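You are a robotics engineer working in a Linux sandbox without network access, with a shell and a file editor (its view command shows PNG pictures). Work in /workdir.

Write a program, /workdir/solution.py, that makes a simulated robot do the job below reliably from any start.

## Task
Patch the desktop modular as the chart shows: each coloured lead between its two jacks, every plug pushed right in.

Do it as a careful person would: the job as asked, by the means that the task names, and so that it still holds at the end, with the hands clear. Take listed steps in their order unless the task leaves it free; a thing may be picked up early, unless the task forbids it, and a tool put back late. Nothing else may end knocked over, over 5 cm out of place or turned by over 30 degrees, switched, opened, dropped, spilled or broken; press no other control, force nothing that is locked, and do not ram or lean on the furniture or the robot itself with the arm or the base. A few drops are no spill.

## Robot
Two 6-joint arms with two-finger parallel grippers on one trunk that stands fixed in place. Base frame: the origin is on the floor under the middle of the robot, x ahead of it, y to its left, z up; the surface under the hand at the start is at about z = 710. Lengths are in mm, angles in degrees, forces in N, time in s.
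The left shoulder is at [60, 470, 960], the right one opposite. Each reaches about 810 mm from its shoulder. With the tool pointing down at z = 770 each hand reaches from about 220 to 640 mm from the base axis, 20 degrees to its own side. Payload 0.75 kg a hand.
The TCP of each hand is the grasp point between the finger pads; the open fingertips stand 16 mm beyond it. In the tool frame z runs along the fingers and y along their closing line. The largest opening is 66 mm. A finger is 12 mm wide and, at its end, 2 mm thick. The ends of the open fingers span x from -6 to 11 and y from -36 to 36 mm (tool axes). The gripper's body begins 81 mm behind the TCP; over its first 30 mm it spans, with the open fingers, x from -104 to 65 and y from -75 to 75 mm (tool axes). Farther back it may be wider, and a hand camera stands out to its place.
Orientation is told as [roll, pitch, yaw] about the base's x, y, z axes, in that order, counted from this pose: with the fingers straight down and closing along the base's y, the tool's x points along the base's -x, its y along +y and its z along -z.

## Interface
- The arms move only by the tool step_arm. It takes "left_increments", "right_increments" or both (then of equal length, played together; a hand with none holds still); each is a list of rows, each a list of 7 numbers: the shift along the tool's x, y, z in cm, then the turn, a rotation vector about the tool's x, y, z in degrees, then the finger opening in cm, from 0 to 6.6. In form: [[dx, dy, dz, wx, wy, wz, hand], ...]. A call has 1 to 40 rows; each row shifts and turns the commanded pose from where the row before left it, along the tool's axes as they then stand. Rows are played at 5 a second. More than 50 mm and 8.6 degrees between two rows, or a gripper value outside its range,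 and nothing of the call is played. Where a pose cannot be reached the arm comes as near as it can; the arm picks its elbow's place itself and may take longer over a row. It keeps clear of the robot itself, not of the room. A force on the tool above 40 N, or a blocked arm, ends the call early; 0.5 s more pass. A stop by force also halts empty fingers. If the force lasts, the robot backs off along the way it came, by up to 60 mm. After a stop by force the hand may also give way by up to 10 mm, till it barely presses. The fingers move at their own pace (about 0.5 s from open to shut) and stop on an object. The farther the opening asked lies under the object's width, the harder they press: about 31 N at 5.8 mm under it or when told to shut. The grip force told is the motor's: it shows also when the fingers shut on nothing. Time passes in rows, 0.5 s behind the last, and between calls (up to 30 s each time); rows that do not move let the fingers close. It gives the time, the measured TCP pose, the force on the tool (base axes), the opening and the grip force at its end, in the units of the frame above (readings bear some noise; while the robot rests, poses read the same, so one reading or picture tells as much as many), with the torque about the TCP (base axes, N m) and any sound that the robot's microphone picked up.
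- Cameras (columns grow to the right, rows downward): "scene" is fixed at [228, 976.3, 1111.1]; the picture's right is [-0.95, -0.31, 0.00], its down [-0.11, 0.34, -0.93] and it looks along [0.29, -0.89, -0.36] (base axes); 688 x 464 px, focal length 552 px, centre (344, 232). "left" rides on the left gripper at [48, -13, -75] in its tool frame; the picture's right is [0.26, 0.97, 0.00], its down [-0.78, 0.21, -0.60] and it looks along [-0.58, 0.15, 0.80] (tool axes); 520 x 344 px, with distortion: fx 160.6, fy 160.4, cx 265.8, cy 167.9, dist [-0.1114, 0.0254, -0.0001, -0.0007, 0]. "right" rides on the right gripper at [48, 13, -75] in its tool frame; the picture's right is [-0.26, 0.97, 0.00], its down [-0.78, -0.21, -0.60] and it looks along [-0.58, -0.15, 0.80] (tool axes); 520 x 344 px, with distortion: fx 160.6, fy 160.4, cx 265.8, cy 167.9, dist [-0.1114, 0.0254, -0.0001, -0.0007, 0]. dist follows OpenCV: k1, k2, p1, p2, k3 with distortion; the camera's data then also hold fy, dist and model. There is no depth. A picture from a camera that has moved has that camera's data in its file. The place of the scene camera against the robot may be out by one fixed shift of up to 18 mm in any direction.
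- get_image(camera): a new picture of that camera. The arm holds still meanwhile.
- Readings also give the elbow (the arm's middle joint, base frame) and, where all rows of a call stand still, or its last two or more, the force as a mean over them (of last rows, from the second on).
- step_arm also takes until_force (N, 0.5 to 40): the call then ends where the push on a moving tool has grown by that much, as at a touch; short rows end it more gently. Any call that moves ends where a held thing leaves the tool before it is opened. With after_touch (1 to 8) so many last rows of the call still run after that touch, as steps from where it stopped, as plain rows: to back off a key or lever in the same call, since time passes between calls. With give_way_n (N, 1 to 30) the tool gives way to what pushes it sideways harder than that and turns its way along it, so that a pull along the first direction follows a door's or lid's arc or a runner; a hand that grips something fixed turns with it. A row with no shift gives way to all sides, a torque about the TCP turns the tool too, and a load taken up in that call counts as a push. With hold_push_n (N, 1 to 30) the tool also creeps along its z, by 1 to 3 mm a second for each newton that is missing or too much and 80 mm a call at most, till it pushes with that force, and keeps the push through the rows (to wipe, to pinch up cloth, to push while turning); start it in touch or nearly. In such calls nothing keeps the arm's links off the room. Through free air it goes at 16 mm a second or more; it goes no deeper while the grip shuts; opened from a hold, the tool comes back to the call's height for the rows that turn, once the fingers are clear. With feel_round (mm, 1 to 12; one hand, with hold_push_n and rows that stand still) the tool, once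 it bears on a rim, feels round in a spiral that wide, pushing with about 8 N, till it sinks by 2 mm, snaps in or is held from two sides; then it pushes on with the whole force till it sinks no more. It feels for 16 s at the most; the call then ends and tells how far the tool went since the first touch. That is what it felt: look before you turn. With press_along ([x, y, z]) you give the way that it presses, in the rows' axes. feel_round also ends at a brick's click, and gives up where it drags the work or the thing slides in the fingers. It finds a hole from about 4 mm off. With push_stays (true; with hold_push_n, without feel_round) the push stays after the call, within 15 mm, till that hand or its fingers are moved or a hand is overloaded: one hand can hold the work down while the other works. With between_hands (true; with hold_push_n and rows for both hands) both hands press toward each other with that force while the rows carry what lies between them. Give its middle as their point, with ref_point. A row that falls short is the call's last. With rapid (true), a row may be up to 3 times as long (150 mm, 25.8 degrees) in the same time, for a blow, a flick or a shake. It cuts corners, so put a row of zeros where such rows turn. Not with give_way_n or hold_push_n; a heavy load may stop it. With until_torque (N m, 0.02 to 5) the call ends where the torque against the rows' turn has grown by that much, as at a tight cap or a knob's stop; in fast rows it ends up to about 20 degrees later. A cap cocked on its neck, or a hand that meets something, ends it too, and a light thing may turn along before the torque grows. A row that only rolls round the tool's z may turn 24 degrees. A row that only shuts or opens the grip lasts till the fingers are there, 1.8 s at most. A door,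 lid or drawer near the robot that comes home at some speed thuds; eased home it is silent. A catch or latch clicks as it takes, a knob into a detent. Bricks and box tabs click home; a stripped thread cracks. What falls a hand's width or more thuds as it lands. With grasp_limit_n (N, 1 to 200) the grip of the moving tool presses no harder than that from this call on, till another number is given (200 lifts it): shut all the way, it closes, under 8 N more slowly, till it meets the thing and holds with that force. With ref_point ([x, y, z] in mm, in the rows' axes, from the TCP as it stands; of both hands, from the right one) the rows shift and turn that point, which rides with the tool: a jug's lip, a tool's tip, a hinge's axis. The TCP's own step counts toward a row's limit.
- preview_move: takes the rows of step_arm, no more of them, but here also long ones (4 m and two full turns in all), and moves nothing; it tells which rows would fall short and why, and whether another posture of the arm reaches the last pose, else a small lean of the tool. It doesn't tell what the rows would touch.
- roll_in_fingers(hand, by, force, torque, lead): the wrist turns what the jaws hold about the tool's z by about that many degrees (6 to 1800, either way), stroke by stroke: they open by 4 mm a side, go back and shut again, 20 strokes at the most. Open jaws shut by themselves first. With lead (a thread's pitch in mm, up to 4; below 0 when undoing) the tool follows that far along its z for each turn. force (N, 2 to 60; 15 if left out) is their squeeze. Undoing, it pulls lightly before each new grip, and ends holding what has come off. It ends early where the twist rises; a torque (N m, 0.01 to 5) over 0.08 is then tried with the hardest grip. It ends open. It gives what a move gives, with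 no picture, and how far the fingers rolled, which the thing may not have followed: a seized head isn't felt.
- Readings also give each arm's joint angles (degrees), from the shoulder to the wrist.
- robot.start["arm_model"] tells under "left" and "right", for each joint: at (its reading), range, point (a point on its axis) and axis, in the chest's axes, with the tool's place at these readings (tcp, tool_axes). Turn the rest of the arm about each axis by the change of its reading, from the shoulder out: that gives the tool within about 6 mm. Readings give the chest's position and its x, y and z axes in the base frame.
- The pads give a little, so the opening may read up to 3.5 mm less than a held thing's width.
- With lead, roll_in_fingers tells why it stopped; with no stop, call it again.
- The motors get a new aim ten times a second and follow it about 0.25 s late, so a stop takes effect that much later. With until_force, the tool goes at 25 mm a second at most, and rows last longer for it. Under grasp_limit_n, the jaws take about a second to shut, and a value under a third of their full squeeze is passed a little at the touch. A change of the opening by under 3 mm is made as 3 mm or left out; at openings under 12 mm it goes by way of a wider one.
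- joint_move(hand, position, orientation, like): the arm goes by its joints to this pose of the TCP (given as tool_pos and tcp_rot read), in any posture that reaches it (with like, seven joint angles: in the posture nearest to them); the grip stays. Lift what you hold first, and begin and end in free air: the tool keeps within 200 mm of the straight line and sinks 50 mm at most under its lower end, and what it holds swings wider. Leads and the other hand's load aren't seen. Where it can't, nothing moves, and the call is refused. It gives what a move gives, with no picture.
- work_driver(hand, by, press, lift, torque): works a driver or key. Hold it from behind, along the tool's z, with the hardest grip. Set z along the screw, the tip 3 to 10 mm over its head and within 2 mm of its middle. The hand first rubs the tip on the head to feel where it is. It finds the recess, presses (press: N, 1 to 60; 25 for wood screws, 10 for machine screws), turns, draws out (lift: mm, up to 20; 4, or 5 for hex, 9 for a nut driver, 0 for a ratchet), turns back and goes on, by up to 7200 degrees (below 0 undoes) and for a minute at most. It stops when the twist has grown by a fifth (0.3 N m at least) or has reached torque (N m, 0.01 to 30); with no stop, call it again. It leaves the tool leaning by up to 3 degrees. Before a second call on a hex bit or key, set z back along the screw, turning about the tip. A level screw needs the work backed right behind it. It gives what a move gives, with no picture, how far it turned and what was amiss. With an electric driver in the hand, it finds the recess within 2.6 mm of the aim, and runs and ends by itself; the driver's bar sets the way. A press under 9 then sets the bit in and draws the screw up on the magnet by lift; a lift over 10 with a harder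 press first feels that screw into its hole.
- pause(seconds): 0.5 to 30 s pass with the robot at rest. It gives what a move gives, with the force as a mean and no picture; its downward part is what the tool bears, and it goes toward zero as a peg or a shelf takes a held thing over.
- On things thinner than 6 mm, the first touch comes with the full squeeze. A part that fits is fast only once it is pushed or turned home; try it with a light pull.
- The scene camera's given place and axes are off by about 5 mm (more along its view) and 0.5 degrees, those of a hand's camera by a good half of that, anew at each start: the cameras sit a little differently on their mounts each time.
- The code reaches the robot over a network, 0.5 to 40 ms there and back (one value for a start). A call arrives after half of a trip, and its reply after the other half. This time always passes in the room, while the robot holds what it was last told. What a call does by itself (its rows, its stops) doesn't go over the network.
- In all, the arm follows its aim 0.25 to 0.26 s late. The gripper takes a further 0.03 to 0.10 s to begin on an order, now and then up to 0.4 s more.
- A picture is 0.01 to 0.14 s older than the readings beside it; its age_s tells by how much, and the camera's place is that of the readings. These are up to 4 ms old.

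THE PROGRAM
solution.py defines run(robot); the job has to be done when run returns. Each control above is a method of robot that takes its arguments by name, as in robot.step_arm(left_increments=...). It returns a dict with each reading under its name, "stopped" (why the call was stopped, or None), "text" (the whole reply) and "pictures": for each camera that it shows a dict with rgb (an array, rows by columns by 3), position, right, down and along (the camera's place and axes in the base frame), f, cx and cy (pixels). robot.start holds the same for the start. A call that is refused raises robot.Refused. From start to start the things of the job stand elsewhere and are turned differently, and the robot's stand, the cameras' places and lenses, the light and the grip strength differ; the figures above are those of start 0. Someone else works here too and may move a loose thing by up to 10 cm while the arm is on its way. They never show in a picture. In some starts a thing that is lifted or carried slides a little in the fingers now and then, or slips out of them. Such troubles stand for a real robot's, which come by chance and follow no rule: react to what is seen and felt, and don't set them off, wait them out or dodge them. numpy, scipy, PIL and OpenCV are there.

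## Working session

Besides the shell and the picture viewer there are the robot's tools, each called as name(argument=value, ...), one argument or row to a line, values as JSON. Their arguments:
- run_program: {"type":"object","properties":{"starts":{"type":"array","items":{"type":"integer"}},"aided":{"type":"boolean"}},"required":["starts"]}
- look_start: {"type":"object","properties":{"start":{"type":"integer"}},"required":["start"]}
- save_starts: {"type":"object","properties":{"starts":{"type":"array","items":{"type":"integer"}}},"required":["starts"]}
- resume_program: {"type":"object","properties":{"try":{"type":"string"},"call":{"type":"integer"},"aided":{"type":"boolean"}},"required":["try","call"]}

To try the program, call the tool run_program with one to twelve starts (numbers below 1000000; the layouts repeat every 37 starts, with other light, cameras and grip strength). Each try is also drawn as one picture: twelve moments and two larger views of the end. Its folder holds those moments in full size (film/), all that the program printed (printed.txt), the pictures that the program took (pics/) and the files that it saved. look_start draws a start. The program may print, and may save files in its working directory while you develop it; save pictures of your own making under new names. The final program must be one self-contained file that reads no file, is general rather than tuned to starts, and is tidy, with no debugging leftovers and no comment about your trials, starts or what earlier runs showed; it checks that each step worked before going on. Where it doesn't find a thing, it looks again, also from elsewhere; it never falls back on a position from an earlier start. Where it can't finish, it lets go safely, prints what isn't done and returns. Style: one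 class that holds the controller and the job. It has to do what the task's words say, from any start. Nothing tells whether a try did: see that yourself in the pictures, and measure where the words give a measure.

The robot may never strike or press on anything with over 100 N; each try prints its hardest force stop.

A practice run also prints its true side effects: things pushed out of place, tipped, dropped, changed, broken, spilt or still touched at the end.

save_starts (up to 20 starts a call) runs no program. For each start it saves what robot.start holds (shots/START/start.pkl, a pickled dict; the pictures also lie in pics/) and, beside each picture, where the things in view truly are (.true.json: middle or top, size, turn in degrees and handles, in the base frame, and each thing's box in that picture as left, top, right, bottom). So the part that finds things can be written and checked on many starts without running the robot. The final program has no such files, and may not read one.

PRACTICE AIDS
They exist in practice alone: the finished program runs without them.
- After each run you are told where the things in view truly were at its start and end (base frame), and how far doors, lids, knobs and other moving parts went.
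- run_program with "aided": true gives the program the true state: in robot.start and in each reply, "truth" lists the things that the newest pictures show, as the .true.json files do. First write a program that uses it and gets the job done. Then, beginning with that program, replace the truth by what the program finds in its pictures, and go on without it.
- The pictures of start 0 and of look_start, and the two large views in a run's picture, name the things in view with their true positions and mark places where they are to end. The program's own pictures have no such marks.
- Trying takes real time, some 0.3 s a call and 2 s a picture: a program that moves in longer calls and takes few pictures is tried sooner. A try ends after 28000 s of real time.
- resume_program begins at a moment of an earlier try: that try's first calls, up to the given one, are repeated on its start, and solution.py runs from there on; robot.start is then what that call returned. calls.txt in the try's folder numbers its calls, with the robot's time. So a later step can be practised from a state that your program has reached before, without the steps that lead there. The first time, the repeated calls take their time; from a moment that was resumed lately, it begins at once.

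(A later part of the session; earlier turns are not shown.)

```bash
cd /workdir && cat src/60_job.py
```

```text
    # ---- Handling plugs

    def travel_to_any(self, hand, postures):
        self.park(OTHER[hand])
        now = self.joints(hand)
        return any(self.travel(hand, posture) for posture in sorted(postures, key=lambda q: np.abs(q - now).sum()))

    def has_barrel(self, hand):
        return 10.5 < self.opening(hand) < 15.5

    def close_on(self, hand, centre, axis, fussy):
        """Shut the fingers on a plug and note how it lies in them; gives the width of what they met.

        They open again if that isn't a barrel or, when fussy, if they seem to pinch a cable with it.
        """
        self.set_grip(hand, 0.0, rest=4)
        width = self.opening(hand)
        if 11.2 < width < 13.0 or self.has_barrel(hand) and not fussy:
            tcp, axes = self.pose(hand)
            self.held[hand] = hold_at((centre - tcp) @ axes, axis @ axes)
        else:
            self.let_go(hand)
        return width

    def let_go(self, hand):
        self.set_grip(hand, PLUG_OPENING, rest=3)
        self.held[hand] = None
        self.snagged.discard(hand)

    def view_in_colour(self, hand, colour):
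        view = self.picture(hand)
        self.add_cues(view, colour)
        return view

    def measure_hold(self, hand, colour):
        self.held[hand] = self.fit_hold(self.view_in_colour(hand, colour), self.held[hand])
        return self.held[hand]

    def inspect_hold(self, hand, colour):
        """Take the held plug to where it is seen well, if its lead allows, and measure anew how it lies in the fingers."""
        for postures in itertools.islice(self.showing_postures(hand, colour), 3):
            if self.has_barrel(hand) and self.travel_to_any(hand, postures):
                self.measure_hold(hand, colour)
                break

    def holds_well(self, hand):
        return self.has_barrel(hand) and is_firm(self.held[hand])

    def take_loose(self, grasp, colour):
        """Pick a plug off the desk or the panel."""
        hand, plug, tilt = grasp.hand, grasp.plug, grasp.hold.values[0]
        self.grip[hand] = PLUG_OPENING
        if not self.travel_to_any(hand, grasp.postures):
            return False
        plug = self.fit_lying([self.view_in_colour(hand, colour)], plug.values, (5, 5, 0, 4, 0))
        if plug.score < 0.8 or length(plug.centre - grasp.plug.centre) > 14:
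            return False
        hold, axes, positions = self.desk_way(plug, tilt, *grasp.lean)
        aim = positions[-1] + axes @ hold.pad
        if self.guide(hand, hold.pad, aim + 18 * UP, self.wrist_for(hand, hold.pad, aim, axes), 2.0):
            if (self.guide(hand, hold.pad, aim + 8 * UP, tolerance=2.0)
                    and self.lower(hand, hold.pad, aim, (-1, 2, 4), 2.2) > -6):
                if grasp.lean[0]:
                    self.set_grip(hand, 17.0)
                    self.lower(hand, hold.pad, self.point_of(hand, hold.pad), (5,), 0)
                self.close_on(hand, plug.centre, plug.axis, fussy=self.misses_at(plug) < 2)
        self.shift(hand, 60 * UP, stride=12, rest=2)
        if not (self.held[hand] and self.has_barrel(hand)):
            return False
        hold = self.measure_hold(hand, colour)
        if not (is_firm(hold) and hold.metal > 0.55 and abs(hold.values[0] - tilt) < 6):
            self.inspect_hold(hand, colour)
        return self.has_barrel(hand) and self.held[hand].paint > 0.2

    def arrive_at(self, hand, jack, step):
        """Come before a jack by a step that ends in a picture. Gives that picture and the jack's mouth, or twice None.

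        If the picture doesn't show the jack where it should be, the modular is looked for anew.
        """
        view = step()
        mouth = view and self.sight_jack(view, jack)
        if view and mouth is None:
            self.shift(hand, 55 * UP)
            view = step() if self.refind_panel(hand) else None
            mouth = view and self.sight_jack(view, jack)
        return view, self.jack_place(jack) if view and mouth is None else mouth

    def face_standing(self, grasp):
        """Bring the open fingers before a plug that stands in a jack. Gives a picture from there, or None."""
        hand, pad, axes = grasp.hand, grasp.hold.pad, grasp.axes
        aim = self.standing_centre(grasp.jack) - GRIP_AT * UP
        before = aim + 22 * UP - 22 * unit(axes[:, 2] * [1, 1, 0])
        self.grip[hand] = PLUG_OPENING
        if not self.travel_to_any(hand, grasp.postures):
            return None
        if self.guide(hand, pad, before, self.wrist_for(hand, pad, aim, axes), 3):
            return self.picture(hand)
        self.shift(hand, 45 * UP)
        return None

    def sweep(self, hand, mouth, way):
        """Draw the fingertips over the panel on both sides of a plug, to pull out a cable that lies under its collar."""
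        start = mouth - 15 * way
        if self.guide(hand, FINGERTIP, start + 18 * UP, tolerance=2.0):
            self.set_grip(hand, 20.0)
            if way @ self.pose(hand)[1][:, 2] < 0:
                self.go(hand, [placed(hand, self.joints(hand), start + reach * way - 5 * UP, FINGERTIP, 0.1)
                               for reach in (0, 15, 38)], stride=4)
            elif self.guide(hand, FINGERTIP, start + 6 * UP):
                self.skim(hand, start + np.clip(self.touch(hand, FINGERTIP, start)[2] - start[2], -3, 1.5) * UP, way, 34)
            self.creep(hand, FINGERTIP, self.point_of(hand, FINGERTIP) + 22 * UP)
            self.set_grip(hand, PLUG_OPENING)

    def skim(self, hand, start, way, distance):
        """Push the fingertips forward just above a surface. They would dig in if they touched it, so they go in short steps."""
        for _ in range(10):
            offset = self.point_of(hand, FINGERTIP) - start
            reach = offset @ way + 6 * (offset[2] > 0.4)
            if offset @ way > distance or not self.creep(hand, FINGERTIP, start + reach * way + 1.7 * UP, stride=4):
                break

    def note_depth(self, view, jack, mouth):
        """Keep what a near picture shows of the plug in a jack, and tell how clearly it shows it."""
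        depth, clearness = self.measure_standing(view, jack, mouth)
        if clearness > 0.5:
            self.depths[jack] = min(depth, HOME)
            self.seen_home[jack] = (self.seen_home[jack] + (clearness > 0.8)) * (depth > HOME - 1.7)
        if jack in self.seated and clearness > CLEAR and depth < HOME - 2.7:
            self.seated.remove(jack)
            self.setbacks["push", jack] += 1
        return clearness

    def grip_standing(self, grasp, fussy):
        """Close the fingers on a plug that stands in a jack. Gives the place of the jack's mouth, or None.

        A plug that is repeatedly neither seen nor felt is no longer taken to be there.
        """
        hand, jack, hold = grasp.hand, grasp.jack, grasp.hold
        view, mouth = self.arrive_at(hand, jack, lambda: self.face_standing(grasp))
        if view is None:
            return None
        clearness = self.note_depth(view, jack, mouth)
        centre = mouth + (PLUG_TIP - self.depth_in(jack)) * UP
        aim = centre - GRIP_AT * UP
        outward = unit(-grasp.axes[:, 2] * [1, 1, 0])
        if grasp.sweep:
            self.sweep(hand, mouth, -grasp.sweep * outward)
        doubt = int(clearness < 0.3)
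        if self.guide(hand, hold.pad, aim + 3 * UP + 18 * outward, tolerance=2.5) and self.guide(hand, hold.pad, aim):
            width = self.close_on(hand, centre, -UP, fussy and self.setbacks["pinched", jack] < 2)
            if self.held[hand]:
                self.missed[jack] = 0
                return np.array([*self.point_of(hand, self.held[hand].pad)[:2], mouth[2]])
            self.setbacks["pinched", jack] += width > 11
            self.depths[jack] = min(self.depths[jack] + 9 * (width < 11), HOME)
            doubt = (doubt + 1) * (width < 4.5)
        self.withdraw(hand)
        self.missed[jack] += doubt
        if self.missed[jack] >= 3:
            self.last_seen[self.standing[jack]] = [self.jack_place(jack)]
            self.forget(jack)
        return None

    def forget(self, jack):
        del self.standing[jack]
        self.seated.discard(jack)
        self.missed[jack] = self.seen_home[jack] = self.setbacks["pinched", jack] = 0

    def withdraw(self, hand, jack=None):
        """Let go of a plug in a jack and back away from it. One that has snapped home is looked at, as it may spring back."""
        self.relax(hand)
        self.let_go(hand)
        view = jack in self.seated and self.picture(hand)
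        mouth = self.sight_jack(view, jack) if view else None
        if mouth is not None:
            self.note_depth(view, jack, mouth)
        self.shift(hand, -33 * self.pose(hand)[1][:, 2] + 5 * UP, 45 * UP, stride=12)

    def tip_of(self, hand):
        return self.held[hand].centre + PLUG_TIP * self.held[hand].axis

    def heard(self, word):
        return any(word in sound for sound in self.sounds)

    def slide(self, hand, mouth, depth, limit):
        """Move the held plug along its jack to a depth or until it snaps home, with a limited force.

        The pads are kept on the jack's axis, or the plug would cant; where it sticks, it is rocked.
        Gives the depth reached, or minus infinity if the plug turns out not to be in the jack.
        """
        hold, axes, idle = self.held[hand], self.pose(hand)[1], self.lag(hand)
        along = (hold.pad - hold.centre) @ hold.axis
        pad = hold.centre + along * hold.axis
        axes = swing(axes @ (hold.axis * [1, 0, 1]), -UP) @ axes
        level = mouth + (PLUG_TIP - along) * UP
        astray = (self.point_of(hand, pad) - level) * [1, 1, 0]
        sunk = (level - self.point_of(hand, pad))[2]
        way, push, tried, stuck = np.sign(depth - sunk), 0.0, 0.0, False
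        self.sounds, self.hardest_push = [], 0.0
        for _ in range(22):
            if way * (depth - sunk) < 0 or stuck and min(push, tried + 2.5) > limit or self.heard("snap"):
                break
            axes = axes @ about_z(turn_vector(axes.T @ self.pose(hand)[1])[2])
            target = level - (sunk + way * (1 if stuck else 3)) * UP + astray * np.clip((13 - sunk) / 6, 0, 1)
            goal = posed(hand, self.joints(hand), target - axes @ pad, axes)
            push = tried = min(push + (2.5 if stuck else 1.0), limit + 2.5)
            self.hardest_push = max(self.hardest_push, push)
            sides = ROCKING if stuck and push > 7 and sunk > 4.5 else []
            went = self.play(hand, [self.pushing_aim(hand, pad, goal, idle, way * push, side) for side in [*sides, 0 * UP]])
            now = self.point_of(hand, pad)
            stuck, sunk = way * ((level - now)[2] - sunk) < 1.2, (level - now)[2]
            if not went:
                break
            if way > 0 and length((now - target)[:2]) > 5 and not self.heard("snap"):
                return -np.inf
            missing = (goal - self.joints(hand))[1] / -lead_per_newton(hand, goal, pad)[1, 2]
            push = max(push + way * missing, push if stuck else 0)
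        return sunk

    def is_caught(self, hand):
        """Whether the held plug resists a light push to either side, as it does with its tip in a jack."""
        pad, joints, idle = self.held[hand].pad, self.joints(hand), self.lag(hand)
        side = unit(self.pose(hand)[1][:, 1] * [1, 1, 0])
        give = (tool_point(hand, joints + lead_per_newton(hand, joints, pad) @ side, pad) - self.point_of(hand, pad)) @ side
        push, places = np.clip(11 / give, 1.5, 4), []
        for sense in (1, -1):
            self.play(hand, [self.pushing_aim(hand, pad, joints, idle, 0.0, sense * push * side)])
            places.append(self.point_of(hand, pad))
        self.play(hand, [self.pushing_aim(hand, pad, joints, idle, 0.0)])
        self.wiggle = (places[0] - places[1]) @ side, 2 * push * give
        return (places[0] - places[1]) @ side < 2.8 + 0.3 * push * give

    def take_standing(self, grasp):
        """Draw a plug out of the jack in which it stands."""
        hand, jack = grasp.hand, grasp.jack
        mouth = self.grip_standing(grasp, fussy=True)
        if mouth is None:
            return False
        depth = self.slide(hand, mouth, 4, min(18 + 3 * self.setbacks["pull", jack], 26))
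        if 4 < depth < 10:
            self.relax(hand)
            depth = self.slide(hand, mouth, 4, 26)
        if depth > 4:
            self.setbacks["pull", jack] += 1
            self.depths[jack] = (self.depths[jack] + depth) / 2
            self.withdraw(hand)
            return False
        self.forget(jack)
        self.shift(hand, 55 * UP, stride=10)
        return self.has_barrel(hand)

    def hoist(self, hand, colour):
        """Lift the held plug until its lead hangs free, and set the other end down where it is easy to take."""
        wanted, now = self.landing_place(hand, colour), self.joints(hand)
        stray = self.last_seen[colour][0] - self.landed[colour] if colour in self.landed and self.last_seen[colour] else 0 * UP
        place = wanted - np.clip(stray / 2, -45, 45) * [1, 0.5, 0] * (length(stray) < 220)
        postures = next(filter(None, (inverse(hand, place + [-40, 0, 300], hold_axes(direction(yaw * SIDE[hand], 0.0), UP, 50))
                                      for yaw in (0, -15, 15, -30, 30))), None)
        if postures:
            middle = min(postures, key=lambda q: np.abs(q - now).sum())
            top, *way = [placed(hand, middle, place + offset * [1, SIDE[hand], 1]) for offset in HOIST_WAY]
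            if self.travel(hand, top):
                self.play(hand, [self.command[hand]], rest=8)
                self.go(hand, way, stride=15, rest=2)
                self.last_seen[colour], self.landed[colour], self.failed_picks[colour] = [wanted], place, []
                if self.has_barrel(hand) and not is_firm(self.measure_hold(hand, colour)):
                    self.inspect_hold(hand, colour)

    def hover(self, hand, jack):
        """Hold the plug upright over a jack; a snagged one only if it is there already. Gives a picture from there, or None."""
        tip, place, wrist = self.tip_of(hand), self.jack_place(jack), None
        if hand not in self.snagged or length(self.point_of(hand, tip) - place) > 90:
            approach = self.jack_approach(hand, jack, self.held[hand], self.other_ends(self.in_work))
            if not (approach and self.travel_to_any(hand, approach.postures) and self.has_barrel(hand)):
                return None
            self.setbacks[approach.mark] += 0.5
            wrist = self.wrist_for(hand, tip, place - 3 * UP, approach.axes)
        if self.guide(hand, tip, place + 22 * UP, wrist, 2.5):
            return self.picture(hand)
        self.shift(hand, 40 * UP)
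        return None

    def enter_jack(self, hand, jack):
        """Bring the held plug's tip into a jack. Gives the place of the jack's mouth and the depth, or None."""
        view, mouth = self.arrive_at(hand, jack, lambda: self.hover(hand, jack))
        if view is None:
            return None
        if self.setbacks[hand, jack] >= 2 or self.setbacks["push", jack]:
            self.clear_mouth(hand, mouth, 18 if self.setbacks["push", jack] else 11)
        entry = self.find_hole(hand, mouth)
        if not entry:
            self.shift(hand, 55 * UP, stride=10)
        return entry

    def clear_mouth(self, hand, mouth, radius):
        """Push any cable away from a jack by circling it with the tip of the held plug, just above the panel."""
        tip, start = self.tip_of(hand), heading(self.pose(hand)[1][:, 2]) + 90
        rim = mouth + 5 * direction(start, 0.0)
        if self.guide(hand, tip, rim + 8 * UP):
            level = np.clip(self.touch(hand, tip, rim)[2] - mouth[2], -2, 1) + 1.5
            self.creep(hand, tip, rim + level * UP)
            for outward in direction(start + np.arange(0, 361, 60), 0.0):
                spots = [mouth + level * UP + share * radius * outward for share in (1, 0.75, 0.5)]
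                rooms = [min(self.clearance(hand, placed(hand, self.joints(hand), spot + 10 * UP, tip)), 1) for spot in spots]
                self.creep(hand, tip, spots[int(np.argmax(rooms))], stride=5)
            self.creep(hand, tip, self.point_of(hand, tip) + 10 * UP)

    def touch(self, hand, point, spot):
        """Lower a point of the tool to a spot and press lightly straight down; gives where it gets to."""
        goals = [placed(hand, self.joints(hand), spot - depth * UP, point, 0.05) for depth in (-2, 0, 1.5)]
        self.play(hand, [self.pushing_aim(hand, point, goal, self.lag(hand), push) for goal, push in zip(goals, (0, 0, 2.5))], 1)
        return self.point_of(hand, point)

    def next_probe(self, hand, mouth, touches):
        """Where the hole most likely catches the held plug's tip, after some touches that missed it.

        The tip's place is least sure along the camera's line of sight; the level of the touches tells of that error.
        """
        def catch(distance):
            return 0.92 * np.exp(-(distance / 1.8) ** 4)

        sight = self.pose(hand)[1] @ (self.tip_of(hand) - camera_place(hand))
        offsets = level_grid((-8, -6), (11.1, 6.1), 0, 0.5).reshape(-1, 3)
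        spots = mouth + offsets @ about_z(heading(sight)).T
        ahead = np.clip(-0.5 * (np.median([touch[2] for touch in touches]) - mouth[2]), -1.5, 2.5) if touches else 0.0
        odds = sum(share * np.exp(-0.5 * length((offsets[:, :2] - (middle + ahead, 0)) / spread) ** 2) / np.prod(spread)
                   for share, middle, spread in ((0.7, 0.9, (1.4, 0.9)), (0.3, 2.0, (3.8, 1.7))))
        for touch in touches:
            odds = odds * (1 - catch(length((spots - touch)[:, :2])))
        return spots[np.argmax(catch(length(spots[:, None] - spots)) @ odds)]

    def find_hole(self, hand, mouth):
        """Touch the panel around a jack's mouth until the held plug goes in.

        Gives the mouth, at the level where the panel was felt, and the plug's depth; or None.
        """
        tip = self.tip_of(hand)
        touches, levels, drift = [], [], np.zeros(3)
        for _ in range(8):
            level = np.median(levels or mouth[2])
            spot = np.array([*(self.next_probe(hand, mouth, touches) - drift)[:2], level])
            if not (self.has_barrel(hand) and self.guide(hand, tip, spot + 4.5 * UP, tolerance=1.3)):
                break
            touch = self.touch(hand, tip, spot)
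            if touch[2] < level - (0.9 if levels else 1.6):
                felt = np.array([*mouth[:2], min(level, mouth[2] + 2.5)])
                depth = self.slide(hand, felt, 7, 3)
                if depth > (3.5 if levels else 5.5):
                    depth = self.slide(hand, felt, STANDING, 10)
                    return (felt, depth) if depth > 9 else None
                if depth < -10:
                    break
            touches.append(touch)
            levels.append(np.clip(touch[2], mouth[2] - 6, mouth[2] + 10))
            drift = 0.5 * (drift + (touch - spot) * [1, 1, 0])
            self.creep(hand, tip, np.array([*touch[:2], max(level, touch[2]) + 8]), stride=5)
        return None

    def bear_down(self, hand):
        """Press the held plug firmly and rock it, to squeeze out a cable that its collar's rim has caught."""
        pad, joints, idle = self.held[hand].pad, self.joints(hand), self.lag(hand)
        loads = [(6, 0 * UP), (12, 0 * UP), *((18, side) for side in ROCKING), (9, 0 * UP)]
        self.play(hand, [self.pushing_aim(hand, pad, joints, idle, *load) for load in loads])
        self.relax(hand)

    def push_home(self, hand, jack, mouth):
        """Push the held plug home. Gives the depth that it then has, or None if it isn't in the jack at all.

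        It is home when it is heard to snap, or when it has been seen home before each of two pushes.
        """
        self.slide(hand, mouth, HOME + 7, min(22 + 3 * self.setbacks["push", jack], 27))
        self.relax(hand)
        if self.heard("snap"):
            self.bear_down(hand)
        depth = (mouth - self.point_of(hand, self.tip_of(hand)))[2]
        caught = self.heard("snap") or jack in self.seated or self.is_caught(hand)
        if self.heard("snap") or jack in self.seated or caught and self.seen_home[jack] >= 2:
            self.seated.add(jack)
            return HOME
        self.setbacks["push", jack] += 1
        return min(depth, HOME - 3) if caught else None

    def insert(self, hand, jack, colour):
        """Put the held plug into a jack so far that it stands, or home if the lead's other end is seen to be in place."""
        entry = self.enter_jack(hand, jack)
        if entry:
            mouth, depth = entry
            others = self.jacks_with(colour)
            complete = {jack, *others} == set(self.wiring[colour])
            if complete and (others[0] in self.seated or self.shows_plug(self.picture(hand), others[0])):
                depth = self.push_home(hand, jack, mouth)
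            else:
                if complete:
                    depth = self.slide(hand, mouth, 19, 10)
                    self.relax(hand)
                depth = depth if depth > 0 and self.is_caught(hand) else None
            if depth:
                self.standing[jack], self.depths[jack] = colour, depth
                self.withdraw(hand, jack)
                return True
            self.shift(hand, 80 * UP, stride=8)
        self.setbacks[hand, jack] += 1
        return False

    def deliver(self, hand, colour, jack, source):
        """Put the held plug into a jack or, failing that, into any other. Gives the jack that took it, or None."""
        for attempt in range(4):
            if hand in self.snagged:
                jack = source
            elif attempt > 1:
                jack = next(iter(self.spare_jacks(hand, colour, source)), None)
            if not (jack and self.holds_well(hand)):
                break
            if self.insert(hand, jack, colour):
                return jack
            self.inspect_hold(hand, colour)
        return None

    def lay_down(self, hand, colour):
        """Lay the held plug on the desk where it is easy to take again, or else right below, and open the fingers."""
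        hold = self.held[hand]
        for place in itertools.islice(self.resting_places(hand, colour), 4) if self.opening(hand) > 3 else ():
            if self.travel_to_any(hand, place.postures):
                wrist = self.wrist_for(hand, hold.centre, place.centre, place.axes)
                self.guide(hand, hold.centre, place.centre + 22 * UP, wrist, 3)
                self.lower(hand, hold.centre, place.centre, range(-16, 5, 4), 2.5)
                break
        for _ in range(4 * (self.opening(hand) > 3)):
            room = self.clearance(hand, self.joints(hand))
            if room > 12:
                self.shift(hand, (7 - room) * UP)
        self.last_seen[colour] = [self.point_of(hand, hold.centre)] + self.last_seen.get(colour, [])
        self.let_go(hand)
        self.shift(hand, 60 * UP)

    def push_again(self, grasp):
        """Take hold of a plug that stands in its jack and push it; tell whether it could be gripped."""
        hand, jack = grasp.hand, grasp.jack
        mouth = self.grip_standing(grasp, fussy=False)
        if mouth is not None:
            self.depths[jack] = self.push_home(hand, jack, mouth) or self.depths[jack]
            self.withdraw(hand, jack)
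        return mouth is not None

    def move_plug(self, move, colour):
        """Carry out a move, and tell whether it went as planned. A plug that won't go home is now and then put in afresh."""
        grasp, hand = move.grasp, move.grasp.hand
        afresh = bool(grasp.jack) and grasp.jack == move.jack and not move.hoist
        if afresh and not self.is_hopeless(move.jack):
            return self.push_again(grasp) and move.jack in self.seated
        self.setbacks["hoist", colour] += bool(grasp.jack) and move.hoist
        taken = self.take_standing(grasp) if grasp.jack else self.take_loose(grasp, colour)
        self.setbacks["push", move.jack] += afresh and not taken
        if grasp.plug and taken:
            self.last_seen[colour] = [place for place in self.last_seen[colour] if length(place - grasp.plug.centre) > 1]
        if taken and move.hoist:
            self.hoist(hand, colour)
        elif taken and grasp.jack and (afresh or self.hardest_push > 10):
            self.inspect_hold(hand, colour)
        jack = taken and move.jack and self.deliver(hand, colour, move.jack, grasp.jack)
        if jack:
            self.last_seen[colour] = [self.dragged(place, jack) for place in self.last_seen.get(colour, [])]
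        elif grasp.plug and not taken:
            self.failed_picks[colour].append(grasp.plug.centre)
        if self.held[hand]:
            self.lay_down(hand, colour)
        return taken and jack == move.jack

    # ---- The job

    def is_patched(self, colour):
        return self.seated.issuperset(self.wiring[colour])

    def patch_lead(self, colour):
        self.in_work = colour
        for _ in range(12):
            move = None if self.is_patched(colour) else self.plan_move(colour)
            if move is None:
                break
            if not self.move_plug(move, colour):
                self.setbacks[move.grasp.mark] += 1
        if len(self.jacks_with(colour)) == 2:
            self.last_seen[colour] = []

    def hindrance(self, first, second):
        """How much one lead, once patched, is in the way of patching another.

        The hands come from the front, and a plug waits best in the front corner on its lead's side.
        """
        places = self.last_seen.get(second, [])[:1]
        corners = [(0 if self.to_panel(place)[1] > 0 else 5, 2) for place in places]
        return sum(1.5 * (jack in corners) + sum(abs(jack[0] - column) < 2 and jack[1] > row for column, row in self.wiring[second])
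                   for jack in self.wiring[first])

    def lead_order(self):
        """The leads that are not patched yet, in the order in which they hinder each other least."""
        return min(itertools.permutations(colour for colour in self.wiring if not self.is_patched(colour)),
                   key=lambda order: sum(self.hindrance(*pair) for pair in itertools.combinations(order, 2)))

    def inspect(self):
        """Look over the finished patch, and check any plug that seems to stand high.

        If a cable was caught or a plug was heard to pop out, that goes for every plug that isn't seen to be home.
        """
        unseen, high = set(self.seated), set()
        for eye, hand in itertools.product(((-170, 110, 150), (-60, 260, 170), (-170, 20, 170)), HANDS):
            side = np.array([1, SIDE[hand], 1])
            view = unseen and self.look(hand, self.from_panel(side * eye), self.from_panel(side * [0, 90, 0]))
            for jack in list(unseen) if view else ():
                mouth = self.sight_jack(view, jack)
                depth, clearness = (0, 0) if mouth is None else self.measure_standing(view, jack, mouth)
                if clearness > 0.55 and depth > HOME - 2.5:
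                    unseen.remove(jack)
                elif clearness > 0.55 and depth < HOME - 4:
                    high.add(jack)
        for jack in unseen if self.disturbed else unseen & high:
            self.check_closely(jack)
        self.disturbed = False

    def check_closely(self, jack):
        """Look at a seated plug from near. If no picture tells whether it is home, take hold of it and push it."""
        grasps = sorted(self.jack_grasps(jack), key=lambda grasp: -grasp.merit)
        for grasp in grasps[:3]:
            view, mouth = self.arrive_at(grasp.hand, jack, functools.partial(self.face_standing, grasp))
            if view:
                self.shift(grasp.hand, 55 * UP)
                if self.note_depth(view, jack, mouth) > CLEAR:
                    return
        for grasp in grasps[:4]:
            if jack not in self.seated or self.push_again(grasp):
                return

    def is_done(self):
        return bool(self.wiring) and all(map(self.is_patched, self.wiring))

    def patch(self):
        for hand in HANDS:
            self.renew_command(hand)
        for hand in HANDS:
            self.calibrate(hand)
        self.wiring = self.read_chart()
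        self.survey()
        for _ in range(5):
            for colour in self.lead_order():
                self.patch_lead(colour)
            if self.is_done():
                self.inspect()
            if self.is_done():
                break

    def finish(self):
        """Let go of anything, take the hands clear and tell what is left to do."""
        for hand in HANDS:
            if self.held[hand]:
                self.lay_down(hand, self.in_work)
            self.park(hand)
        if self.is_done():
            print("All leads are patched.")
        else:
            print("Not patched:", ", ".join(self.lead_order()) or "all leads")


def run(robot):
    patcher = Patcher(robot)
    try:
        patcher.patch()
    except GiveUp as reason:
        print("Stopped because", reason)
    finally:
        patcher.finish()
```

```bash
cd /workdir && cat src/50_plan.py
```

```text
    # ---- Choosing how to move a plug

    def rate_way(self, hand, axes, positions, opening, but=None, tips_touch=False):
        """Rate a straight approach through some TCP positions: (merit, postures at its start), or None."""
        postures = [inverse(hand, position, axes, 10) for position in positions]
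        if not all(postures):
            return None
        starts = []
        for way in ([min(found, key=lambda q: np.abs(q - start).sum()) for found in postures] for start in postures[0]):
            bend = np.abs(np.array(way)[:, 4]).min()
            if bend > 9 and np.abs(np.diff(way, axis=0)).max() < 45:
                starts.append(way[0])
        if not starts:
            return None
        local = np.concatenate([finger_points(opening), BODY_POINTS])
        spare = 9.0 * tips_touch * (local[:, 2:] > 0) * UP
        points = np.concatenate([local @ axes.T + position + spare for position in positions[-2:]])
        room = self.room_distance(points, but).min()
        if room < 2:
            return None
        cables = self.plug_distance(points, but, 30, 35)
        stretch = length(positions[-1] - HAND_LENGTH * axes[:, 2] - SHOULDER * [1, -SIDE[hand], 1])
        merit = (min(room, 12) / 12 + 0.6 * min(bend, 28) / 28 - 1.4 * np.clip((stretch - 500) / 90, 0, 1) ** 2
                 + 0.5 * np.tanh(np.minimum(cables, 0).mean() / 1.5))
        return merit, starts

    def jack_approaches(self, hand, jack, hold, opening=14.0, sweep=0):
        """Yield the ways in which a hand with a hold can come down on a jack."""
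        place, depth = self.jack_place(jack), HOME if self.wiring_colour(jack) else STANDING + 7
        favourite, leeway = (SWEEP_SIDES[(self.setbacks["push", jack] - 1) // 2 % 4], 90) if sweep else (180, 900)
        for azimuth in range(60, 301, 10):
            outward = direction(azimuth, 0.0)
            axes = hold_axes(-UP, outward, hold.values[0])
            axes = swing(axes @ hold.axis, -UP) @ axes
            tcp = place - axes @ (hold.centre + PLUG_TIP * hold.axis)
            positions = [tcp + rise * UP for rise in (60, 5, -depth - 4)]
            positions += [place - axes @ FINGERTIP + sweep * reach * outward for reach in (15, -23) if sweep]
            rating = self.rate_way(hand, axes, positions, opening, jack, tips_touch=bool(sweep))
            if rating:
                mark = hand, jack, azimuth // 30
                merit = rating[0] - abs(azimuth - favourite) / leeway - 0.4 * self.setbacks[mark] - 0.25 * self.setbacks[hand, jack]
                yield SimpleNamespace(merit=merit, outward=outward, axes=axes, postures=rating[1], mark=mark)

    def hooking(self, approach, jack, end):
        """The cost of having the hand on that side of a jack where the lead's other end is, so that it may hook the cable."""
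        arch = (end - self.jack_place(jack)) * [1, 1, 0]
        return min(max(approach.outward @ unit(arch) - 0.1, 0) / 0.7, 1) * min(length(arch) / 150, 1)

    def jack_approach(self, hand, jack, hold, ends, opening=14.0, sweep=0, wariness=1.0):
        """The best way for a hand with a hold to come down on a jack, or None."""
        approaches = list(self.jack_approaches(hand, jack, hold, opening, sweep))
        for approach, end in itertools.product(approaches, ends):
            approach.merit -= wariness * self.hooking(approach, jack, end)
        return max(approaches, key=lambda approach: approach.merit, default=None)

    def other_ends(self, colour, jack=None):
        """Where a lead's other end is, as far as that is known, when one end is in a jack or in a hand."""
        return [self.jack_place(other) for other in self.jacks_with(colour) if other != jack] or self.last_seen.get(colour, [])[:1]

    def wiring_colour(self, jack):
        return next((colour for colour, jacks in self.wiring.items() if jack in jacks), None)

    @staticmethod
    def desk_way(plug, tilt, roll, aside):
        """Hold, tool axes and TCP positions for taking a loose plug, with the hand rolled and shifted to one side of it."""
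        hold = make_hold(tilt, False)
        outward = turn(roll * plug.axis) @ unit(UP - plug.axis * plug.axis[2])
        axes = hold_axes(plug.axis, outward, tilt)
        tcp = plug.centre - axes @ hold.centre + aside * unit(axes[:, 1] * [1, 1, 0])
        return hold, axes, [tcp + 55 * UP - 25 * plug.axis, tcp + 22 * UP, tcp]

    def desk_grasps(self, plug, tilts=(45, 40, 33, 25, 15)):
        """For each hand and tilt, the best way to take a loose plug."""
        for hand, tilt in itertools.product(HANDS, tilts):
            best = None
            for roll, aside in ((0, 0), (0, 3), (10, 0), (10, 3), (19, 1), (19, 4), (27, 5)):
                cost = (roll / 24) ** 2 + aside / 15 + ((45 - tilt) / 22) ** 2 / (1 + (45 - tilt) / 45)
                for side in (1, -1)[:1 + (roll + aside > 0)] if best is None or best.merit < 1.5 - cost else ():
                    hold, axes, positions = self.desk_way(plug, tilt, side * roll, side * aside)
                    rating = self.rate_way(hand, axes, positions, PLUG_OPENING, tips_touch=True)
                    mark = hand, plug.colour, tilt, side * roll
                    merit = rating[0] - cost - 0.3 * self.setbacks[mark] if rating else None
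                    if rating and (best is None or merit > best.merit):
                        best = SimpleNamespace(hand=hand, plug=plug, jack=None, hold=hold, lean=(side * roll, side * aside),
                                               mark=mark, postures=rating[1], merit=merit)
            if best:
                best.merit -= 0.4 * self.misses_at(plug)
                yield best

    def jack_grasps(self, jack, sweep=0):
        """For each hand and tilt, the best way to take a plug that stands in a jack.

        With a sweep of 1 or -1, there has to be room to draw the fingertips past it, forward or back.
        """
        ends = self.other_ends(self.standing[jack], jack)
        for hand, tilt in itertools.product(HANDS, (62, 54, 46) if sweep else (54, 46, 36)):
            hold = make_hold(tilt, True)
            approach = self.jack_approach(hand, jack, hold, ends, PLUG_OPENING, sweep, wariness=0.5)
            if approach:
                yield SimpleNamespace(hand=hand, plug=None, jack=jack, hold=hold, sweep=sweep, **vars(approach))

    def push_grasps(self, jack):
        """Ways to grip a plug that is to be pushed home. One that stopped just short may have a cable under it."""
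        failures = self.setbacks["push", jack]
        blocked = failures and self.depths[jack] > HOME - 6.5 and not self.seen_home[jack] and not self.is_hopeless(jack)
        return blocked and list(self.jack_grasps(jack, 1 if failures % 2 else -1)) or list(self.jack_grasps(jack))

    def is_hopeless(self, jack):
        """Whether a plug has been pushed in vain so often that it had better be drawn out and put in afresh."""
        return self.setbacks["push", jack] % 8 == 7 and not self.seen_home[jack]

    def dragged(self, place, jack):
        """Where a loose plug ends up when the other end of its lead is taken to a jack."""
        offset = (place - self.jack_place(jack)) * [1, 1, 0]
        return place - unit(offset) * max(length(offset) - LEAD_DRAG, 0)

    def drag_risk(self, place, jack):
        """From 0 to 1, how likely a loose plug is dragged to an awkward place when its lead goes to a jack."""
        if length((place - self.jack_place(jack))[:2]) < LEAD_DRAG - 30:
            return 0.0
        place = self.dragged(place, jack)
        beside_case = box_distance(self.to_panel(place)[:2], CASE_LOW[:2], CASE_HIGH[:2])
        return float(np.clip(max(135 - beside_case, 110 - self.chart_distance(place)) / 60, 0, 1))

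    def crowding(self, place, colour):
        """How much the other leads' loose plugs are in the way at a place."""
        return sum(max(1 - length(place - other) / 90, 0)
                   for name, others in self.last_seen.items() if name != colour for other in others)

    def landing_place(self, hand, colour):
        """A free place on a hand's side of the modular for the hanging end of a lead."""
        def cost(place):
            return (2 * self.crowding(place, colour) + max(100 - self.chart_distance(place + [40, 0, 0]), 0) / 30
                    + abs(place[0] - 500) / 150 + abs(self.to_panel(place)[1]) / 100)

        places = [self.from_panel(np.array([x, y * SIDE[hand], BARREL_RADIUS - CASE_HEIGHT]))
                  for x in range(20, 221, 20) for y in (340, 355, 370)]
        return min(places, key=cost)

    def tether(self, place, colour):
        """How far a place is from the jack in which a lead has a plug."""
        return max((length(place - self.jack_place(jack)) for jack in self.jacks_with(colour)), default=0)

    def resting_places(self, hand, colour):
        """Yield places beside the modular where the held plug can be laid and easily taken again, the best first."""
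        hold, now = self.held[hand], self.pose(hand)[0]
        options = []
        for x, y, yaw in itertools.product(range(-20, 181, 40), (-340, -300, -265, 265, 300, 340), range(-60, 61, 20)):
            centre, axis = self.from_panel(np.array([x, y, BARREL_RADIUS - CASE_HEIGHT])), direction(yaw, 0.0)
            if (self.tether(centre + PLUG_BACK * axis, colour) < LEAD_SPAN and centre[0] > 400
                    and self.chart_distance(centre + PLUG_TIP * axis) > 35):
                cost = 3 * self.crowding(centre, colour) + length(centre - now) / 300 + abs(yaw) / 100 - abs(y) / 150
                options.append((cost + self.setbacks["laid", x, y], len(options), centre, axis, ("laid", x, y)))
        for _, _, centre, axis, mark in sorted(options):
            axes = hold_axes(axis, UP, hold.values[0])
            axes = swing(axes @ hold.axis, axis) @ axes
            tcp = centre - axes @ hold.centre
            rating = self.rate_way(hand, axes, [tcp + rise * UP for rise in (60, 22, 0)], PLUG_OPENING, tips_touch=True)
            if rating and any(self.desk_grasps(SimpleNamespace(centre=centre, axis=axis, colour=colour), (40,))):
                self.setbacks[mark] += 1
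                yield SimpleNamespace(centre=centre, axes=axes, postures=rating[1])

    def showing_postures(self, hand, colour):
        """Postures in which the hand's camera sees the held plug's shaft against the bare desk, the handiest first."""
        hold, (now, axes) = self.held[hand], self.pose(hand)
        options, course = [], heading(axes[:, 2])
        for x, y, yaw, pitch in itertools.product((-30, 30, 90), range(-270, 271, 60), range(-100, 101, 25), (0, 20)):
            centre, axis = self.from_panel(np.array([x, y, 135.0 + 2 * pitch])), direction(yaw, pitch)
            axes = hold_axes(axis, direction(yaw, pitch + 90), hold.values[0])
            tcp = centre - axes @ hold.centre
            eye = tcp + axes @ camera_place(hand)
            sights = centre + np.outer((-15, 15, 50), axis) - eye
            behind = eye + sights * (self.desk_z() - eye[2]) / np.minimum(sights[:, 2:], -1)
            beside_case = box_distance(self.to_panel(behind)[:, :2], CASE_LOW[:2], CASE_HIGH[:2])
            tether = self.tether(centre + PLUG_BACK * axis - 50 * UP, colour)
            if (tether < LEAD_SPAN and beside_case[1:].min() > 40 and self.chart_distance(behind).min() > 30
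                    and box_distance(behind[:, :2], DESK_LOW, DESK_HIGH).max() < -20):
                cost = (length(tcp - now) + (abs(yaw) + abs(wrap(yaw - course))) / 2 + 5 * pitch
                        + 150 * (beside_case[0] < 45) + 4 * max(tether - 220, 0))
                options.append((cost, len(options), tcp, axes))
        for _, _, tcp, axes in sorted(options):
            postures = [q for q in inverse(hand, tcp, axes, 10) if abs(q[4]) > 9 and self.clearance(hand, q) > 30]
            if postures:
                yield postures

    def span(self, jack, other):
        return length(self.jack_place(jack) - self.jack_place(other))

    def rate_jacks(self, colour):
        """What it costs a hand to visit a jack while the lead's other end is in another, as a function of those three,
        and a table of what all moves cost from each jack to each of the lead's own. A move without any trouble costs 1.
        """
        ways = {}
        for hand, jack in itertools.product(HANDS, JACKS):
            holds = [make_hold(tilt, True) for tilt in (46, 36) if self.standing.get(jack, colour) == colour]
            ways[hand, jack] = next(filter(None, (list(self.jack_approaches(hand, jack, hold, PLUG_OPENING)) for hold in holds)), [])

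        @functools.cache
        def visit(hand, jack, other):
            end = self.jack_place(other)
            return min((FULL_MERIT - way.merit + self.hooking(way, jack, end) for way in ways[hand, jack]), default=np.inf)

        routes = collections.defaultdict(lambda: np.inf)
        for target, other in itertools.permutations(self.wiring[colour]):
            routes[target, target] = 0.0
            stops = [jack for jack in JACKS if jack == target or jack not in self.standing and 0 < self.span(jack, other) < LEAD_SPAN]
            for hand in HANDS * 2:
                onward = 1 + min(visit(hand, stop, other) + routes[stop, target] for stop in stops)
                for jack in set(JACKS) - self.seated:
                    routes[jack, target] = min(routes[jack, target], visit(hand, jack, other) + onward)
        return visit, routes

    def cost_after(self, colour, jack, partner, visit, routes):
        """The cost of the moves that a lead still needs with one plug in a jack.

        Its partner is the jack in which the other plug stands, or the place where that lies.
        """
        costs = []
        for target, other in itertools.permutations(self.wiring[colour]):
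            if isinstance(partner, tuple):
                span = self.span(jack, partner)
                rest = routes[partner, other] + (span / LEAD_SPAN) ** 2 / 4 if span < LEAD_SPAN else np.inf
            else:
                hand = "left" if self.to_panel(partner)[1] > 0 else "right"
                stops = [stop for stop in JACKS if 0 < self.span(stop, jack) < LEAD_SPAN]
                rest = (1 + 4 * (1 + self.setbacks["hoist", colour]) * self.drag_risk(partner, jack)
                        + min(visit(hand, stop, jack) + routes[stop, other] for stop in stops))
            costs.append(routes[jack, target] + rest + self.span(jack, target) / 2000)
        return min(costs)

    def best_move(self, colour, choices):
        """The cheapest move among some choices, or None.

        A choice has the grasps of one plug, its partner (None if the lead is to be hoisted) and a surcharge.
        """
        best, ratings = None, self.rate_jacks(colour)
        for grasps, partner, surcharge in choices:
            for hand in {grasp.hand for grasp in grasps}:
                end = self.landing_place(hand, colour) if partner is None else partner
                ends = [self.jack_place(end) if isinstance(end, tuple) else end]
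                jacks = [jack for jack in JACKS if jack not in self.standing or partner is None and jack == grasps[0].jack]
                options = [(surcharge + self.cost_after(colour, jack, end, *ratings) + FULL_MERIT - grasp.merit, jack, grasp)
                           for jack in jacks for grasp in grasps if grasp.hand == hand]
                for cost, jack, grasp in sorted(options, key=lambda option: option[0]):
                    approach = cost < (best.cost if best else np.inf) and self.jack_approach(hand, jack, grasp.hold, ends)
                    if approach and (best is None or cost + FULL_MERIT - approach.merit < best.cost):
                        best = SimpleNamespace(grasp=grasp, jack=jack, hoist=partner is None,
                                               cost=cost + FULL_MERIT - approach.merit)
        return best

    def plan_move(self, colour):
        """The best next move for a lead: a grasp, the jack to take the plug to, and whether to hoist the lead on the way.

        No plug is pushed home while the other end is loose: by a plug that just stands, the lead can still be hoisted.
        The plug that has stood longer is pushed first, since it may have been pulled out meanwhile.
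        """
        jacks = self.jacks_with(colour)
        if set(jacks) == set(self.wiring[colour]):
            moves = [SimpleNamespace(grasp=grasp, jack=jack, hoist=False,
                                     cost=self.setbacks["push", jack] + rank / 2 - grasp.merit / 4)
                     for rank, jack in enumerate(jacks) if jack not in self.seated for grasp in self.push_grasps(jack)]
            return min(moves, key=lambda move: move.cost, default=None)
        if len(jacks) == 2:
            return self.best_move(colour, [(list(self.jack_grasps(jack)), other, 0) for jack, other in itertools.permutations(jacks)
                                           if jack not in self.wiring[colour]])
        hoists = self.setbacks["hoist", colour]
        may_hoist = bool(jacks) and jacks[0] not in self.seated and hoists < 4
        plugs = self.find_plugs(colour, thorough=not may_hoist)
        grasps = [[grasp for grasp in self.desk_grasps(plug) if not may_hoist or grasp.merit > 0.5 - 0.25 * hoists] for plug in plugs]
        if jacks:
            choices = [(some, jacks[0], 0) for some in grasps]
        else:
            choices = [(some, None, HOIST_COST) for some in grasps]
            choices += [(grasps[k], plugs[1 - k].centre, FULL_MERIT - max(grasp.merit for grasp in grasps[1 - k]))
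                        for k in range(2) if len(plugs) == 2 and grasps[1 - k]]
        move = self.best_move(colour, choices)
        if not move and not may_hoist:
            grasps = [grasp for plug in plugs for grasp in self.desk_grasps(plug, (33, 18, 3, -15, -30))]
            move = grasps and SimpleNamespace(grasp=max(grasps, key=lambda grasp: grasp.merit), jack=None, hoist=not jacks)
        return move or self.best_move(colour, [(list(self.jack_grasps(jack)), None, 0) for jack in jacks])

    def spare_jacks(self, hand, colour, source):
        """Free jacks in which the held plug could stand, the one that it came from first."""
        merits = {}
        for jack in JACKS:
            if jack not in self.standing and self.tether(self.jack_place(jack), colour) < LEAD_SPAN:
                approach = self.jack_approach(hand, jack, self.held[hand], self.other_ends(colour))
                if approach:
                    merits[jack] = approach.merit + (jack == source) - length(self.jack_place(jack) - self.pose(hand)[0]) / 500
        return sorted(merits, key=merits.get, reverse=True)
```

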